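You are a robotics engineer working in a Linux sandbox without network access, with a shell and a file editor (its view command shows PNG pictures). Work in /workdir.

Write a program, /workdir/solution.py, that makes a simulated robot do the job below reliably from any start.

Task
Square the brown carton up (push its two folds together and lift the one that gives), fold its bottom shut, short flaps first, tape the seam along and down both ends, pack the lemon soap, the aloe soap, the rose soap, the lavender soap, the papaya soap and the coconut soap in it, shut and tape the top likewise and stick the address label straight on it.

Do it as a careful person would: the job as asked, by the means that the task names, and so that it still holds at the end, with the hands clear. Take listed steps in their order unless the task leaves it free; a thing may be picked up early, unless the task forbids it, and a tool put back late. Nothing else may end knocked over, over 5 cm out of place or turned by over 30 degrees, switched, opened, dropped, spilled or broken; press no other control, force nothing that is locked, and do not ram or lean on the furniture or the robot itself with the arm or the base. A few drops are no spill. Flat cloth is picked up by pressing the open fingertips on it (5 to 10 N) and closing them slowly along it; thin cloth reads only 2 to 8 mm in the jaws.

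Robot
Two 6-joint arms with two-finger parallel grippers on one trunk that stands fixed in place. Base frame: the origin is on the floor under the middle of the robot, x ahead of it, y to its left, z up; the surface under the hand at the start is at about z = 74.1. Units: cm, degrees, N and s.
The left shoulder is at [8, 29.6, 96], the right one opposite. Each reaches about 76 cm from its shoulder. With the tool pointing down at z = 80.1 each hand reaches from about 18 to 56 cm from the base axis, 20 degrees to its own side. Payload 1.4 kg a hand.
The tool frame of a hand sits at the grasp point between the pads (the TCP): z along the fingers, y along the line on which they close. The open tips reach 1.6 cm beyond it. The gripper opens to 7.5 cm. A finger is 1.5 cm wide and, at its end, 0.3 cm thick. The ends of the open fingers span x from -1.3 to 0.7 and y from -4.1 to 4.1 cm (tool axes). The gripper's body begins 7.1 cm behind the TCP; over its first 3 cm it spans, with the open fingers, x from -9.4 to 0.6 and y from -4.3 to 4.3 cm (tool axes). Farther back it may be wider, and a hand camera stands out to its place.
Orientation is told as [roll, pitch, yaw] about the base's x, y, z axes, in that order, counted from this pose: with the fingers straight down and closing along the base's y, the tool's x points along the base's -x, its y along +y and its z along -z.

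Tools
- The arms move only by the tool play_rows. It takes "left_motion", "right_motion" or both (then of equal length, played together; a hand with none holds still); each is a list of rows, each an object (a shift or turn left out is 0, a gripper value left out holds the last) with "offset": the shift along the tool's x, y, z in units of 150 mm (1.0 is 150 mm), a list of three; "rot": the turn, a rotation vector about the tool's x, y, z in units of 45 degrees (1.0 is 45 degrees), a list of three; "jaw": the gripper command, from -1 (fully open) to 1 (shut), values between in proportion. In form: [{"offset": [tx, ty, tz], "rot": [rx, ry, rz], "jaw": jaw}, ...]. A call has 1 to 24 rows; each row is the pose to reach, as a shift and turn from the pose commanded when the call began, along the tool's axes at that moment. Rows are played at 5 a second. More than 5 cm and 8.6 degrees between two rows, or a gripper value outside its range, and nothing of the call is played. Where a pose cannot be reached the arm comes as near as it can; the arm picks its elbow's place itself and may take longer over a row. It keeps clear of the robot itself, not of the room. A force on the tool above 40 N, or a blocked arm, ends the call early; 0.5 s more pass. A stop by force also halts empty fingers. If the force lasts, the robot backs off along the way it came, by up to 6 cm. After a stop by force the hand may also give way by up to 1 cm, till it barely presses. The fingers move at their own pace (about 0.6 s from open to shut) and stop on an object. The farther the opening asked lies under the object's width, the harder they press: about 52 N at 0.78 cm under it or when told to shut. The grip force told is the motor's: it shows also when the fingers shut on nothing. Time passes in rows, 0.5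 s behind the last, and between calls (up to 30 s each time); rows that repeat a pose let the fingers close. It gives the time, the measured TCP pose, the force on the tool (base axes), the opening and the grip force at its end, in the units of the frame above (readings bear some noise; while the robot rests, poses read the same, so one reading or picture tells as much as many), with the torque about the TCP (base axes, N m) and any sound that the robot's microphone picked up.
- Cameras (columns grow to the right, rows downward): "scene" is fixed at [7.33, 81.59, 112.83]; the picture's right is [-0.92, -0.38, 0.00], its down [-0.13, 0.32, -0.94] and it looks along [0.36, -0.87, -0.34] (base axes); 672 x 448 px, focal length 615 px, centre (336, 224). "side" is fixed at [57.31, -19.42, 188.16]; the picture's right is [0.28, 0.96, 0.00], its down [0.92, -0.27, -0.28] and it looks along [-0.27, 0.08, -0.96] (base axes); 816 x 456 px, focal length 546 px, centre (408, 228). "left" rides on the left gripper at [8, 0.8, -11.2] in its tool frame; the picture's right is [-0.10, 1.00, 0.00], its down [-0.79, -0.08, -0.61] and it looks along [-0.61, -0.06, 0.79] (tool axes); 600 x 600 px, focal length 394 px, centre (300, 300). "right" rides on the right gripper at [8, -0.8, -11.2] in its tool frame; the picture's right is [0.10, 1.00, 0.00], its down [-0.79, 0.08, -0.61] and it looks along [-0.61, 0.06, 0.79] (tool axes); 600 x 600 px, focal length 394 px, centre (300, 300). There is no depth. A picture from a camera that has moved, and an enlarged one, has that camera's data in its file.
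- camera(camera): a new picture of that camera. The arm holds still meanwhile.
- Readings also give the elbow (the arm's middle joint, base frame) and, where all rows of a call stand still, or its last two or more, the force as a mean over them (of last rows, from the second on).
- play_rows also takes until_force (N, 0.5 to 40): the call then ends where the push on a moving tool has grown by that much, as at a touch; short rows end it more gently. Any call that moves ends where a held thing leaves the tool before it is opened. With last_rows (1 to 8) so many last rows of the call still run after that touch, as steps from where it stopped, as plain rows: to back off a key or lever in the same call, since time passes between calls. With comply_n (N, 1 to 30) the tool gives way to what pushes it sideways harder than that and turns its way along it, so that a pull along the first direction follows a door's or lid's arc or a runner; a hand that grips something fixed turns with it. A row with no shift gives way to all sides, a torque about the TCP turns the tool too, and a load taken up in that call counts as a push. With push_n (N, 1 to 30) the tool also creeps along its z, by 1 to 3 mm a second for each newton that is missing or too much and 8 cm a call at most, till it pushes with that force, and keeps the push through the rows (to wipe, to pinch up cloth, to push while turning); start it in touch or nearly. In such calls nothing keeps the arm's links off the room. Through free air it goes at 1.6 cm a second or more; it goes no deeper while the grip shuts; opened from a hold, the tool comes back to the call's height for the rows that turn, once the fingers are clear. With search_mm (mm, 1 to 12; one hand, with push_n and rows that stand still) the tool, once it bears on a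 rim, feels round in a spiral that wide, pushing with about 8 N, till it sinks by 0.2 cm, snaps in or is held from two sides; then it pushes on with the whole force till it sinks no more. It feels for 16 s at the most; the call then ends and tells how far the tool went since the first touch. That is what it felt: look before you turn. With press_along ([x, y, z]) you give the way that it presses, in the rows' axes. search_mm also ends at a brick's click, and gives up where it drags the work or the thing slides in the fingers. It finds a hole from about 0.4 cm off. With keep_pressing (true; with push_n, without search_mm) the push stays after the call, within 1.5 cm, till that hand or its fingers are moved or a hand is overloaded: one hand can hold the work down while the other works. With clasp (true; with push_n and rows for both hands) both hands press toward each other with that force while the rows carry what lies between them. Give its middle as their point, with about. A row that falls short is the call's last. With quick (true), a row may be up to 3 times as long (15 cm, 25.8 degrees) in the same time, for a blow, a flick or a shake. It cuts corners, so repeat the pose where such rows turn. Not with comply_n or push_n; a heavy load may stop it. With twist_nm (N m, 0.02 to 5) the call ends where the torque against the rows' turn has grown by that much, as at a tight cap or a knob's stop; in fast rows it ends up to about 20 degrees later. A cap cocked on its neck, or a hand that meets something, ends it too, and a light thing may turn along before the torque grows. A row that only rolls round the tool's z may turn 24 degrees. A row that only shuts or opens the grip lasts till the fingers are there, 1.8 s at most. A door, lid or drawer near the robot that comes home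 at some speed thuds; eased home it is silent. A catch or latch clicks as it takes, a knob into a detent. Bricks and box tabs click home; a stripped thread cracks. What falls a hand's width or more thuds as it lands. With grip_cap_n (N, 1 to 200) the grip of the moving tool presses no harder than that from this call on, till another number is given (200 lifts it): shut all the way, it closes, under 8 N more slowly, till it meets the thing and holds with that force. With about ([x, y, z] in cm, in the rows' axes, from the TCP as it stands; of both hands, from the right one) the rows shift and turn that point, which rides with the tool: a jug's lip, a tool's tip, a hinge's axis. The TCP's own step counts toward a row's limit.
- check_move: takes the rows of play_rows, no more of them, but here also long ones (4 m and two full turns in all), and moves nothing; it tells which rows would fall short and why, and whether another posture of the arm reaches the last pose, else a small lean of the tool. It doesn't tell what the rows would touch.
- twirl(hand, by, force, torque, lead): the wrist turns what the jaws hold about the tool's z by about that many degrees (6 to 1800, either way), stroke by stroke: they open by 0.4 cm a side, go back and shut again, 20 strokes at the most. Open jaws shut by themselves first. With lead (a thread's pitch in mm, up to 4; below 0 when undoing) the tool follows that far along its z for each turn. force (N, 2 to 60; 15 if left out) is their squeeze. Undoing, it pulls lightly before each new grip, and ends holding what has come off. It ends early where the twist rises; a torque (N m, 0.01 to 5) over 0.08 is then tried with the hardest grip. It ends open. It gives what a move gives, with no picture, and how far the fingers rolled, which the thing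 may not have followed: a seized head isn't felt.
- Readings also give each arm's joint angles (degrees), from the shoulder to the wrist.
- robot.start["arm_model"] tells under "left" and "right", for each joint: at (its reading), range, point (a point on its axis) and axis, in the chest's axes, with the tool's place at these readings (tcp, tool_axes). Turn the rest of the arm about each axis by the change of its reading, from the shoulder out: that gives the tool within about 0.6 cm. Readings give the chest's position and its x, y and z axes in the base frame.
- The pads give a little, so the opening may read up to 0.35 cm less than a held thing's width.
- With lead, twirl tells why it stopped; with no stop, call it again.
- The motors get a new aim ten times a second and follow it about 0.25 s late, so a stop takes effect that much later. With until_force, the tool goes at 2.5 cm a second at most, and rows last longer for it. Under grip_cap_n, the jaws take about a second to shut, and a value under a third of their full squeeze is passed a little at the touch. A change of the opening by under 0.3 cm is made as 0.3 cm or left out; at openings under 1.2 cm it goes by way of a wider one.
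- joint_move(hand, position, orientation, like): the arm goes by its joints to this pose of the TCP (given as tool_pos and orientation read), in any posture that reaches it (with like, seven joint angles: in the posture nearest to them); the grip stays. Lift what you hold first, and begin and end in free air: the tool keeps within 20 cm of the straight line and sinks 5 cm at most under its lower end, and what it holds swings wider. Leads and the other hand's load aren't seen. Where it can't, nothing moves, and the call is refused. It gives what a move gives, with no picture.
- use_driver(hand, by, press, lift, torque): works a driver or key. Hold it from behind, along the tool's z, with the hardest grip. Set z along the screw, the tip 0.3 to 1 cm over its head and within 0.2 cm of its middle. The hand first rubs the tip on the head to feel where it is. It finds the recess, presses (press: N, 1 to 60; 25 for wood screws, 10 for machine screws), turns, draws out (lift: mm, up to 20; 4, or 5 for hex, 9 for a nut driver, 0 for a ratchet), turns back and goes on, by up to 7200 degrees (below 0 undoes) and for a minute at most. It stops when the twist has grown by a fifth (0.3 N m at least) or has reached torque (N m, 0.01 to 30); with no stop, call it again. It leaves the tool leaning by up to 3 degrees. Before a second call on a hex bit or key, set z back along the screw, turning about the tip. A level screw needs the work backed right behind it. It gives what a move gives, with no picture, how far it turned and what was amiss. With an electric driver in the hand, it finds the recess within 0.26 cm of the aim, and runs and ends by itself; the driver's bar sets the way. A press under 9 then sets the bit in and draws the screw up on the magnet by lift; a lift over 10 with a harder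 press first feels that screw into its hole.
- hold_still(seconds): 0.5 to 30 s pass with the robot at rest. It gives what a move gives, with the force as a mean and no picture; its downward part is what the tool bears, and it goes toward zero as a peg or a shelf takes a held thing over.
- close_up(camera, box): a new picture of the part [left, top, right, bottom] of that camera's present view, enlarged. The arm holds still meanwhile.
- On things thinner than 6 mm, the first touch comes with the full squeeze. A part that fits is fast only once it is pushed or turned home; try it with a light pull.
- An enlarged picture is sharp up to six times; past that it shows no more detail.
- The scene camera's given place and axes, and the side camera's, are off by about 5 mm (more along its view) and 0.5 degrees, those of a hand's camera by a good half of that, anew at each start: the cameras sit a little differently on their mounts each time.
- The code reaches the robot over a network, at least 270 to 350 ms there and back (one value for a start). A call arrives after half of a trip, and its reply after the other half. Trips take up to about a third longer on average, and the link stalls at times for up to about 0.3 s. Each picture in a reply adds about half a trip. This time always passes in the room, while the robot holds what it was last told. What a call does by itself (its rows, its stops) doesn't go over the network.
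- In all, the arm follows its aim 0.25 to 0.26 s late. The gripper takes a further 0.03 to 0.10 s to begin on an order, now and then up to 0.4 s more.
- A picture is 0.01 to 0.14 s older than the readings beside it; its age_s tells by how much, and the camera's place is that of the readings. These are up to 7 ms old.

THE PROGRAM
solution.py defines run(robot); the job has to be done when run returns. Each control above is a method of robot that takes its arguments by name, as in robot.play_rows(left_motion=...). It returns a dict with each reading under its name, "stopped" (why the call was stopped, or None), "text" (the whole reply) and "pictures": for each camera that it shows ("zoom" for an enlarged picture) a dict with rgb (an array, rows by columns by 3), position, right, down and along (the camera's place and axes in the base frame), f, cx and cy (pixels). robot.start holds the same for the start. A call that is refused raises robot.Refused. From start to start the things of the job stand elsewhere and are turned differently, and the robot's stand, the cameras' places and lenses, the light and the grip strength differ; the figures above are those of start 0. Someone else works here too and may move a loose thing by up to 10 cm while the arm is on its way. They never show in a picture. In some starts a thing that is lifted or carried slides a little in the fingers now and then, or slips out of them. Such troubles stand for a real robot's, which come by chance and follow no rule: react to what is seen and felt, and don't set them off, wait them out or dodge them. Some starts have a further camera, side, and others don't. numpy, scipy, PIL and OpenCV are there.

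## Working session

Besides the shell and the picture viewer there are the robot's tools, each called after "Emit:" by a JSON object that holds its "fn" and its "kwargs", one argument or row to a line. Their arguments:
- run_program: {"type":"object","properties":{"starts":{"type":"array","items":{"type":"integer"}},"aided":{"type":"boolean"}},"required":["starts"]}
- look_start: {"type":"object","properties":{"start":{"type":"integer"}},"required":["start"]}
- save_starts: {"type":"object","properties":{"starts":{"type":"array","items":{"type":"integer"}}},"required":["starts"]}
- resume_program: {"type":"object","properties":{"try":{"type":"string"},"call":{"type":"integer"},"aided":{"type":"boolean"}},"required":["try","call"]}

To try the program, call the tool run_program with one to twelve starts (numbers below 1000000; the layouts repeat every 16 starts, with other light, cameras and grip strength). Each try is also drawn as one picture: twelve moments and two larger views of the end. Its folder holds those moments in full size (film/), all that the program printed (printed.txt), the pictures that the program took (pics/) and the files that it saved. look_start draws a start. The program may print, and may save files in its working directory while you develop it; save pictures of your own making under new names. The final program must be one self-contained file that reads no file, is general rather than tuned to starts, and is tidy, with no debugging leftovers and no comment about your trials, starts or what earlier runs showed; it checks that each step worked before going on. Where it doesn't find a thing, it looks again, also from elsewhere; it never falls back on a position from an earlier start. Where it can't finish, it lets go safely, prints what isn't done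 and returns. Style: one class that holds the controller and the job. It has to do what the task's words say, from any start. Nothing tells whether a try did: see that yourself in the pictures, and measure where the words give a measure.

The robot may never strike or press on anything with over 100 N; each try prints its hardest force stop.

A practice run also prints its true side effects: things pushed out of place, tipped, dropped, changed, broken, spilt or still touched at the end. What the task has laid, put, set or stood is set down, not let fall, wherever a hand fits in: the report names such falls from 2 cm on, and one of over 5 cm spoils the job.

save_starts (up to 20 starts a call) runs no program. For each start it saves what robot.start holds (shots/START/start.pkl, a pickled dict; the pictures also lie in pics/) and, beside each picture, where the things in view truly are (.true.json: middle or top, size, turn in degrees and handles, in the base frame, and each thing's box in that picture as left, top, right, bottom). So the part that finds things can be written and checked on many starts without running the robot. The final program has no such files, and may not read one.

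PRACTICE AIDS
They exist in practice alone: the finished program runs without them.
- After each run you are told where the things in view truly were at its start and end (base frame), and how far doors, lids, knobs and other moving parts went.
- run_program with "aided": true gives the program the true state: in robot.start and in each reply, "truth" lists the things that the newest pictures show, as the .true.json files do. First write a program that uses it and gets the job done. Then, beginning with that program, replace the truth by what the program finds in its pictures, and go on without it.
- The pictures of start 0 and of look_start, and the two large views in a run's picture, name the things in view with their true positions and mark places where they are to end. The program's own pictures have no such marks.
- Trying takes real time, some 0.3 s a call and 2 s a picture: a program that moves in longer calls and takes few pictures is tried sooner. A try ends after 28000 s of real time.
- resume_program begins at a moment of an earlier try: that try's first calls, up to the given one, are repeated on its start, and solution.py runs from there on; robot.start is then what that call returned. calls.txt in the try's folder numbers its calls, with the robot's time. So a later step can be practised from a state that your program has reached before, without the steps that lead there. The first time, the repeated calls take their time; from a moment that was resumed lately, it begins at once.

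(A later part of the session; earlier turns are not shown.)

```bash
cd /workdir && ls -la runs/090_start83/ && tail -5 runs/090_start83/log.txt | cut -c1-300; tail -5 runs/090_start83/calls.txt | cut -c1-200; cat src/m_job.py
```

```text
total 1580
drwxr-xr-x   6 agent agent    4096 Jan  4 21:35 .
drwxr-xr-x 158 agent agent    4096 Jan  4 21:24 ..
-rw-r--r--   1 agent agent    1124 Jan  1  1970 calls.txt
-rw-r--r--   1 agent agent     118 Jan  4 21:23 exp_copy.py
drwxr-xr-x   2 agent agent    4096 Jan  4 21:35 film
-rw-r--r--   1 agent agent 1573381 Jan  1  1970 film.png
drwxr-xr-x   2 agent agent    4096 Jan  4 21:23 im
-rw-r--r--   1 agent agent    2931 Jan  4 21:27 log.txt
drwxr-xr-x   2 agent agent    4096 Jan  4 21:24 pics
-rw-r--r--   1 agent agent       0 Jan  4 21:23 printed.txt
-rw-r--r--   1 agent agent     198 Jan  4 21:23 solution.py
drwxr-xr-x   2 agent agent    4096 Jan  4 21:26 st
#61 SEEK lemon [62.9 38.7 78.7  5.3  4.6  0. ] q0.85 err[ 0.1 -0.  -0.1] 0.3
#61 SEEK aloe [62.1 47.7 78.7  5.   4.7  0. ] q0.82 err[ 0.1  0.  -0.2] 0.0
#61 SEEK rose [53.  38.  78.7  6.   4.8  0. ] q0.93 err[ 0.1  0.2 -0.2] 1.0
#61 SEEK lavender [52.1 46.9 78.8  6.6  4.8  0. ] q0.90 err[ 0.   0.1 -0.1] 1.6
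#61 SEEK papaya [43.  37.  78.7  4.1  4.7  0. ] q0.81 err[ 0.2  0.2 -0.1] -0.9
57 95.2 s close_up
58 95.8 s close_up
59 96.4 s close_up
60 97.0 s close_up
61 97.7 s close_up
    # The job

    def stands_at(self, spot, within=4):
        return np.dot(apart(self.carton, self.rolled(0, spot, 2)[-1]), (1, 0.3)) < within

    def gun_lies_at(self, spot):
        return np.dot(apart(self.frame("gun"), spot), (1, 0.15)) < 3

    def tried(self, step, again=0):
        """How often a step has been tried at this stage of the job."""
        key = step.__name__, len(self.taped), len(self.packed)
        self.tries[key] += again
        return self.tries[key]

    def next_step(self):
        """What is to be done next, as things were last seen and felt: a method and its arguments."""
        loose = [name for name in SOAPS if name not in self.packed]
        if self.upset:
            return self.recover,
        if not self.taped and self.lies():
            return self.open_tube if self.shear < 35 else self.stand_up,
        if not self.taped and self.flaps.max() < 45 and abs(self.shear - 90) > 2 + 2 * self.tried(self.square_walls):
            return self.square_walls,
        if not self.taped:
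            return self.next_to_shut(BOTTOM)
        if self.upper() == BOTTOM:
            return self.roll_over, 90 * self.stands_at(self.rolling_spot, 7)
        if loose:
            return (self.pack, loose[0]) if self.stands_at(self.packing_spot) else (self.drag, self.packing_spot)
        if TOP not in self.taped:
            return self.next_to_shut(TOP)
        if not self.gun_lies_at(self.gun_home):
            return self.shift_gun, self.gun_home
        return None if self.labelled else (self.stick_label,)

    def next_to_shut(self, end):
        short, long = self.flaps[end, SHORT], self.flaps[end, LONG]
        if not self.stands_at(self.station):
            return self.drag, self.station
        if long.max() < 22 and end == TOP:
            return self.tuck_top,
        if long.max() < 22 and short.min() < 18:
            return self.start_flap, "right", SHORT[int(short[0] >= 18)]
        if long.max() < 22 and short.min() < 86 - 3 * self.tried(self.crease):
            return self.crease, SHORT, 158, 15
        if long.min() < 22:
            return self.start_flap, "left", LONG[int(long[0] >= 22)]
        if long.min() < 45 - 2 * self.tried(self.crease):
            return self.crease, LONG, 90, 8
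        if not self.gun_lies_at(self.gun_ready):
            return self.shift_gun, self.gun_ready
        return self.tape, end

    def free_hand(self, hand):
        """Takes a hand off what it touches, and puts back what it carries."""
        load, self.aim[hand] = self.load[hand], self.at[hand]
        if self.lost(hand):
            frame = self.at[hand] @ inverse(load.grasp)
            self.found[load.name][[0, 1, 3]] = *place(frame)[:2], heading(frame)
            self.strays.add(load.name)
            self.load[hand] = load = NO_LOAD
        if load is NO_LOAD and self.opening[hand] < self.width[hand] - 0.1:
            self.grip(hand, min(self.width[hand] + 3, WIDE_OPEN))
        self.withdraw(hand)
        if load.name in ("gun", *SOAPS):
            self.carry_to(hand, self.frame(load.name))

    def recover(self):
        """Frees the hands after a mishap, and looks for what they have lost."""
        for hand in ("right", "left"):
            self.free_hand(hand)
        for name in sorted(self.strays):
            self.look_for(name)
            self.strays.remove(name)
            if name in SOAPS and (np.abs(apply(inverse(self.carton), self.found[name][:3])) < (LENGTH / 2, WIDTH / 2, HALF_HEIGHT)).all():
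                self.packed.append(name)
                del self.furniture[name]

    def attempt(self, step, *arguments):
        """Takes a step and looks at what has come of it."""
        self.log('STEP', step.__name__, *[a for a in arguments if np.size(a) < 3])
        if self.tried(step, 1) > (20 if self.upset else 8):
            raise RuntimeError(f"{step.__name__} keeps failing")
        try:
            step(*arguments)
            self.look_at_carton()
            self.upset = False
        except self.troubles as trouble:
            print(f"{step.__name__}: {trouble}")
            self.log('TROUBLE', trouble)
            self.upset = True

    def work(self):
        while step := self.next_step():
            self.attempt(*step)

    def run(self):
        try:
            self.find_things(self.survey())
            self.choose_station()
            self.plan_gun()
            self.work()
        except self.troubles as trouble:
            parts = {"the bottom": BOTTOM in self.taped, **{f"the {name} soap": name in self.packed for name in SOAPS},
                     "the top": TOP in self.taped, "the label": self.labelled}
            print(f"Stopped: {trouble}. Not done: {', '.join(part for part, done in parts.items() if not done)}.")
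        for hand in ("right", "left"):
            try:
                if self.upset:
                    self.free_hand(hand)
                self.travel(hand, self.rest(hand))
            except self.troubles as trouble:
                print(f"The {hand} hand isn't back at rest: {trouble}.")


def run(robot):
    Packer(robot).run()
```

```bash
cd /workdir && cat src/i_tape.py src/j_turn.py
```

```text
    # Taping

    def plan_gun(self):
        """How to lay the gun on its board so that the hand can take it facing the butt, as taping needs."""
        home, board = self.frame("gun"), self.furniture["tool board"]
        around = [*self.room("gun", "tool board"), block(self.station, (-16, 12), (-13, 13), (0, 18))]
        self.opening["right"] = 5

        def laid(x, y, yaw):
            return home @ level(x, y, 0, yaw)

        def cost(x, y, yaw, lean):
            gun, lifts = laid(x, y, yaw), shift(z=vec(0, 8))
            risk = sum(self.risk("right", lifts @ tools, ROBOT_BLOCKS + self.furniture["label"], other=self.rest("left"))
                       for tools in (home @ gun_grasp(lean), gun @ gun_grasp(lean), gun @ TAPING_GRASP))
            points = np.concatenate([apply(laid(x * share, y * share, yaw * share), GUN_BALLS[:, :3]) for share in (0.5, 1)], -2)
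            crowding = np.maximum(1.5 + np.tile(GUN_BALLS[:, 3], 2) - block_gaps(points, around), 0).max(-1)
            feet = apply(gun, ROLL + vec((0, 0, -5), (3, -3, 0), -3.3))
            overhang = np.maximum(block_gaps(feet, board), 0).max(-1)
            return risk + 2 * crowding**2 + 4 * overhang**2 + ((vec(x, y, yaw, lean - 15)[:, 0] / vec(12, 15, 120, 25))**2).sum(-1)

        values, risk = search(cost, [(-8, 10), (-20, 4), (20, 110), (0, 30)])
        self.log('gun', values, round(risk, 1))
        self.gun_home, self.gun_ready, self.carrying_grasp = home, laid(*values[:3]), gun_grasp(values[3])

    def take_gun(self, grasp):
        self.pick_up("right", "gun", grasp, HANDLE_WIDTH, GUN_BALLS, GUN_WEIGHT)

    def shift_gun(self, goal):
        self.take_gun(self.carrying_grasp)
        self.set_down("right", goal)

    def seam(self):
        """A frame in the middle of the shut upper flaps' outside: x along the seam to the left, z up."""
        frame = self.carton @ turn(y=180 * (self.carton[2, 2] < 0)) @ shift(z=HALF_HEIGHT + BOARD)
        return frame @ turn(z=180 * (frame[1, 0] < 0))

    def rolling(self, track):
        """The tool's poses for a track of the roller."""
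        along, up, slope = np.array(track, float).T[:3]
        return self.seam() @ shift(along, 0, up) @ turn(y=180 - slope) @ turn(x=-90) @ pose(-ROLLER) @ self.load["right"].grasp

    def roll(self, track, holder, within=3.5):
        """Runs the roller along a track while the left hand holds the carton down. Gives what was heard."""
        earlier = len(self.heard)
        forward, upward = np.array(track, float).T[3:]
        ahead, weight = forward[:, None] * self.seam()[:3, 0], 17 - 0.6 * SOAP_WEIGHT * len(self.packed)
        self.move({"right": pressing("right", self.rolling(track), ahead + upward[:, None] * Z, apply(inverse(self.load["right"].grasp), ROLLER)),
                   "left": pressing("left", holder, -0.6 * ahead - weight * Z)}, step=0.7, bend=4)
        self.gun_log(track)
        if norm(self.roller_lag(track[-1])) > within:
            raise RuntimeError("the roller has left its track")
        return self.heard[earlier:]

    def roller_lag(self, point):
        return point[:2] - apply(inverse(self.seam()) @ self.at["right"] @ inverse(self.load["right"].grasp), ROLLER)[::2]

    def lay_tape(self, track, holder):
        """Tape rips as it leaves the roll, and snaps where it parts."""
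        if "rip" not in self.roll(track, holder) or "snap" in self.heard:
            raise RuntimeError("the tape has torn off")

    def round_edge(self, track, holder):
        """Takes the roller round an edge of the carton point by point, and helps it on where the tape holds it back."""
        for point in track:
            self.roll([point], holder, 7)
            if (self.roller_lag(point) * vec(1, -np.sign(point[0]))).max() > 0.6:
                self.settle({"right": self.rolling([point])[0]}, within=0.6, most=4)
            self.gun_log([point])

    def check_gun_grasp(self):
        """Sees, with the left hand's camera, whether the gun has slid in the fingers, and allows for it."""
        load, view = self.load["right"], self.see("left")

        def grasp(x, y, z, pitch):
            return pose(vec(x, y, z)) @ load.grasp @ turn(y=pitch)

        values, quality = fit([view], lambda *slide: roller_shape(self.at["right"] @ inverse(grasp(*slide))), roller_marks(),
                              (0, 0, 0, 0), (2, 0, 0, 16))
        self.held('gun', values, quality, [view], grasp(*values))
        if quality > 0.6:
            load.grasp = grasp(*values)

    def seam_is_covered(self):
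        """Whether, all along the seam and on both its sides, the colour is fuller than that of bare card."""
        points = apply(self.seam(), vec(np.linspace(-10, 10, 40).reshape(5, 8), vec(1, -1, 5, -5, 7, -7)[:, None, None], 0))
        views = [self.see(camera, place(self.carton)) for camera in (*SIDE, *self.fixed)]
        fullness = np.median([pick(cv2.cvtColor(view.rgb, cv2.COLOR_RGB2HSV), project(view, points), 1) for view in views], -1)
        self.log('cover', (fullness[:, :2] - np.median(fullness[:, 2:], 1, keepdims=True)).max(0).min())
        return (fullness[:, :2] - np.median(fullness[:, 2:], 1, keepdims=True)).max(0).min() > 30

    def tape(self, end):
        """Presses the long flaps shut and tapes up the right end, along the seam and down the left end."""
        self.take_gun(TAPING_GRASP)
        self.move({"right": shift(z=12) @ self.aim["right"]}, step=1.5)

        def holder():
            return self.seam() @ fingertip((4, 0, 0.5), -45, 0, 180)

        self.travel("left", shift(z=8) @ holder(), WIDE_OPEN)
        self.check_carton(["left"])
        self.settle({"left": shift(z=8) @ holder()})
        self.move({"left": [shift(z=3) @ holder(), pressing("left", holder(), -15 * Z)]}, step=1.2)
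        self.flaps[end] = 90
        self.check_carton(["left"], 3)
        self.travel("right", shift(z=10) @ self.rolling(ONSET)[0])
        self.move({"right": shift(z=8) @ self.rolling(ONSET)[0]})
        self.check_gun_grasp()
        self.move({"right": self.rolling(ONSET)[0]}, step=1.5)
        self.settle({"right": self.rolling(ONSET)[0]})
        self.gun_log(ONSET[:1])
        if "rip" not in self.roll(ONSET, holder()):
            raise RuntimeError("the tape doesn't catch")
        self.roll([ONSET[-1] + vec(0, self.roller_lag(ONSET[-1])[1], 0, 0, 0)], holder())
        self.heard = ""
        self.round_edge(OVER_THE_EDGE, holder())
        self.lay_tape(ONTO_THE_SEAM, holder())
        self.move({"left": [holder(), pose(self.seam()[:3, :3] @ (6, 0, 3)) @ holder()]})
        spot = apply(self.seam(), (7, -5.2, 0))
        holder = pose(spot) @ self.plan_touch("left", spot, 5 * self.seam()[:3, 0] - 17 * Z, self.rolling([*ALONG_THE_SEAM, *PAST_THE_EDGE, CUTS[0]]))
        self.travel("left", shift(z=3) @ holder)
        self.settle({"left": shift(z=3) @ holder})
        self.move({"left": [holder, pressing("left", holder, -12 * Z)]}, step=1)
        self.lay_tape(ALONG_THE_SEAM, holder)
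        self.round_edge(PAST_THE_EDGE, holder)
        self.lay_tape(DOWN_THE_END, holder)
        if not any("snap" in self.roll([cut], holder) for cut in CUTS):
            raise RuntimeError("the tape isn't cut")
        self.roll(LIFT_OFF[:1], holder)
        self.move({"left": [holder, shift(z=2) @ holder @ shift(z=-1.5)]}, step=1)
        self.travel("left", self.rest("left"))
        self.move({"right": self.rolling(LIFT_OFF)}, step=1.5)
        self.carry_to("right", self.gun_ready)
        self.look_at_carton()
        if self.flaps[end, LONG].min() < 72 or (self.tried(self.tape) < 3 and not self.seam_is_covered()):
            raise RuntimeError("the tape doesn't hold the flaps")
        self.flaps[end] = 90
        self.taped.append(end)
    # Turning the taped carton over

    @cached_property
    def rolling_spot(self):
        """Where the hands have the most room for rolling the carton over."""
        def risk(spot):
            cartons = np.array([self.on_table(place(spot), spot @ turn(x=angle)) for angle in range(180, 361, 45)])
            return sum(self.plan_clasp(hand, wall, quarter)[1]
                       for hand, wall in (("left", LEFT), ("right", RIGHT)) for quarter in (cartons[:3], cartons[2:]))

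        return min((self.free_spot((x, y), (x, 100)) for x in (39, 42) for y in (-4, 0, 4)), key=risk)

    def plan_clasp(self, hand, wall, cartons):
        """A hand's pose on an end wall, in the carton's frame, for carrying it through these poses, and its risk."""
        self.opening[hand] = 0
        panels = list(carton_blocks(cartons, 90, self.flaps).values())
        gaps = np.r_[3, np.zeros(len(cartons) - 2), 3]

        def grasp(phase, lean, flip):
            return (wall_frame(wall) @ shift(0, -BOARD - 0.2, 1) @ turn(y=phase) @ turn(x=lean - 90)
                    @ turn(z=180 * (flip > 0)) @ pose(-TIP))

        def cost(*values):
            tools = cartons @ pose(-gaps[:, None] * wall_frame(wall)[:3, 1]) @ grasp(*values)
            return self.risk(hand, tools, self.room() + [self.top()], panels, self.rest(OTHER[hand])) + np.abs(values[1][:, 0] - 45) / 30

        values, risk = search(cost, [(-180, 180), (15, 65), (-1, 1)])
        self.log('clasp', hand, self.why(hand, cartons @ pose(-gaps[:, None] * wall_frame(wall)[:3, 1]) @ grasp(*values), self.rest(OTHER[hand])[None], panels), values, round(risk, 1))
        return grasp(*values), risk

    def roll_over(self, angle, force=7):
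        """Both hands clasp the carton by its ends, roll it about its length and set it down where both reach well."""
        cartons = self.rolled(angle, self.rolling_spot)
        cartons = np.array([cartons[0], *(shift(z=1.8) @ cartons), cartons[-1]])
        walls = self.share_out(SHORT)
        grasps = {hand: self.plan_clasp(hand, wall, cartons)[0] for hand, wall in walls.items()}
        inward = {hand: (cartons @ wall_frame(wall))[:, :3, 1] for hand, wall in walls.items()}

        def beside(index, gap):
            return {hand: pose(-gap * inward[hand][index]) @ cartons[index] @ grasps[hand] for hand in SIDE}

        for hand, tool in beside(0, 3).items():
            self.travel(hand, tool)
        self.check_carton(SIDE)
        self.move(beside(0, 1.2))
        self.settle(beside(0, 1.2))
        aims = {hand: pressing(hand, cartons @ grasps[hand], force * inward[hand]) for hand in SIDE}
        self.move({hand: way[0] for hand, way in aims.items()}, step=0.7)
        self.carton, self.doubts = cartons[-1], [self.carton]
        self.move({hand: way[1:-1] for hand, way in aims.items()}, step=1.5, bend=4)
        self.shot('scene', tag='over')
        self.move({hand: shift(z=-0.7) @ way[-1] for hand, way in aims.items()}, step=0.7)
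        self.move(beside(-1, 3), step=1)
```

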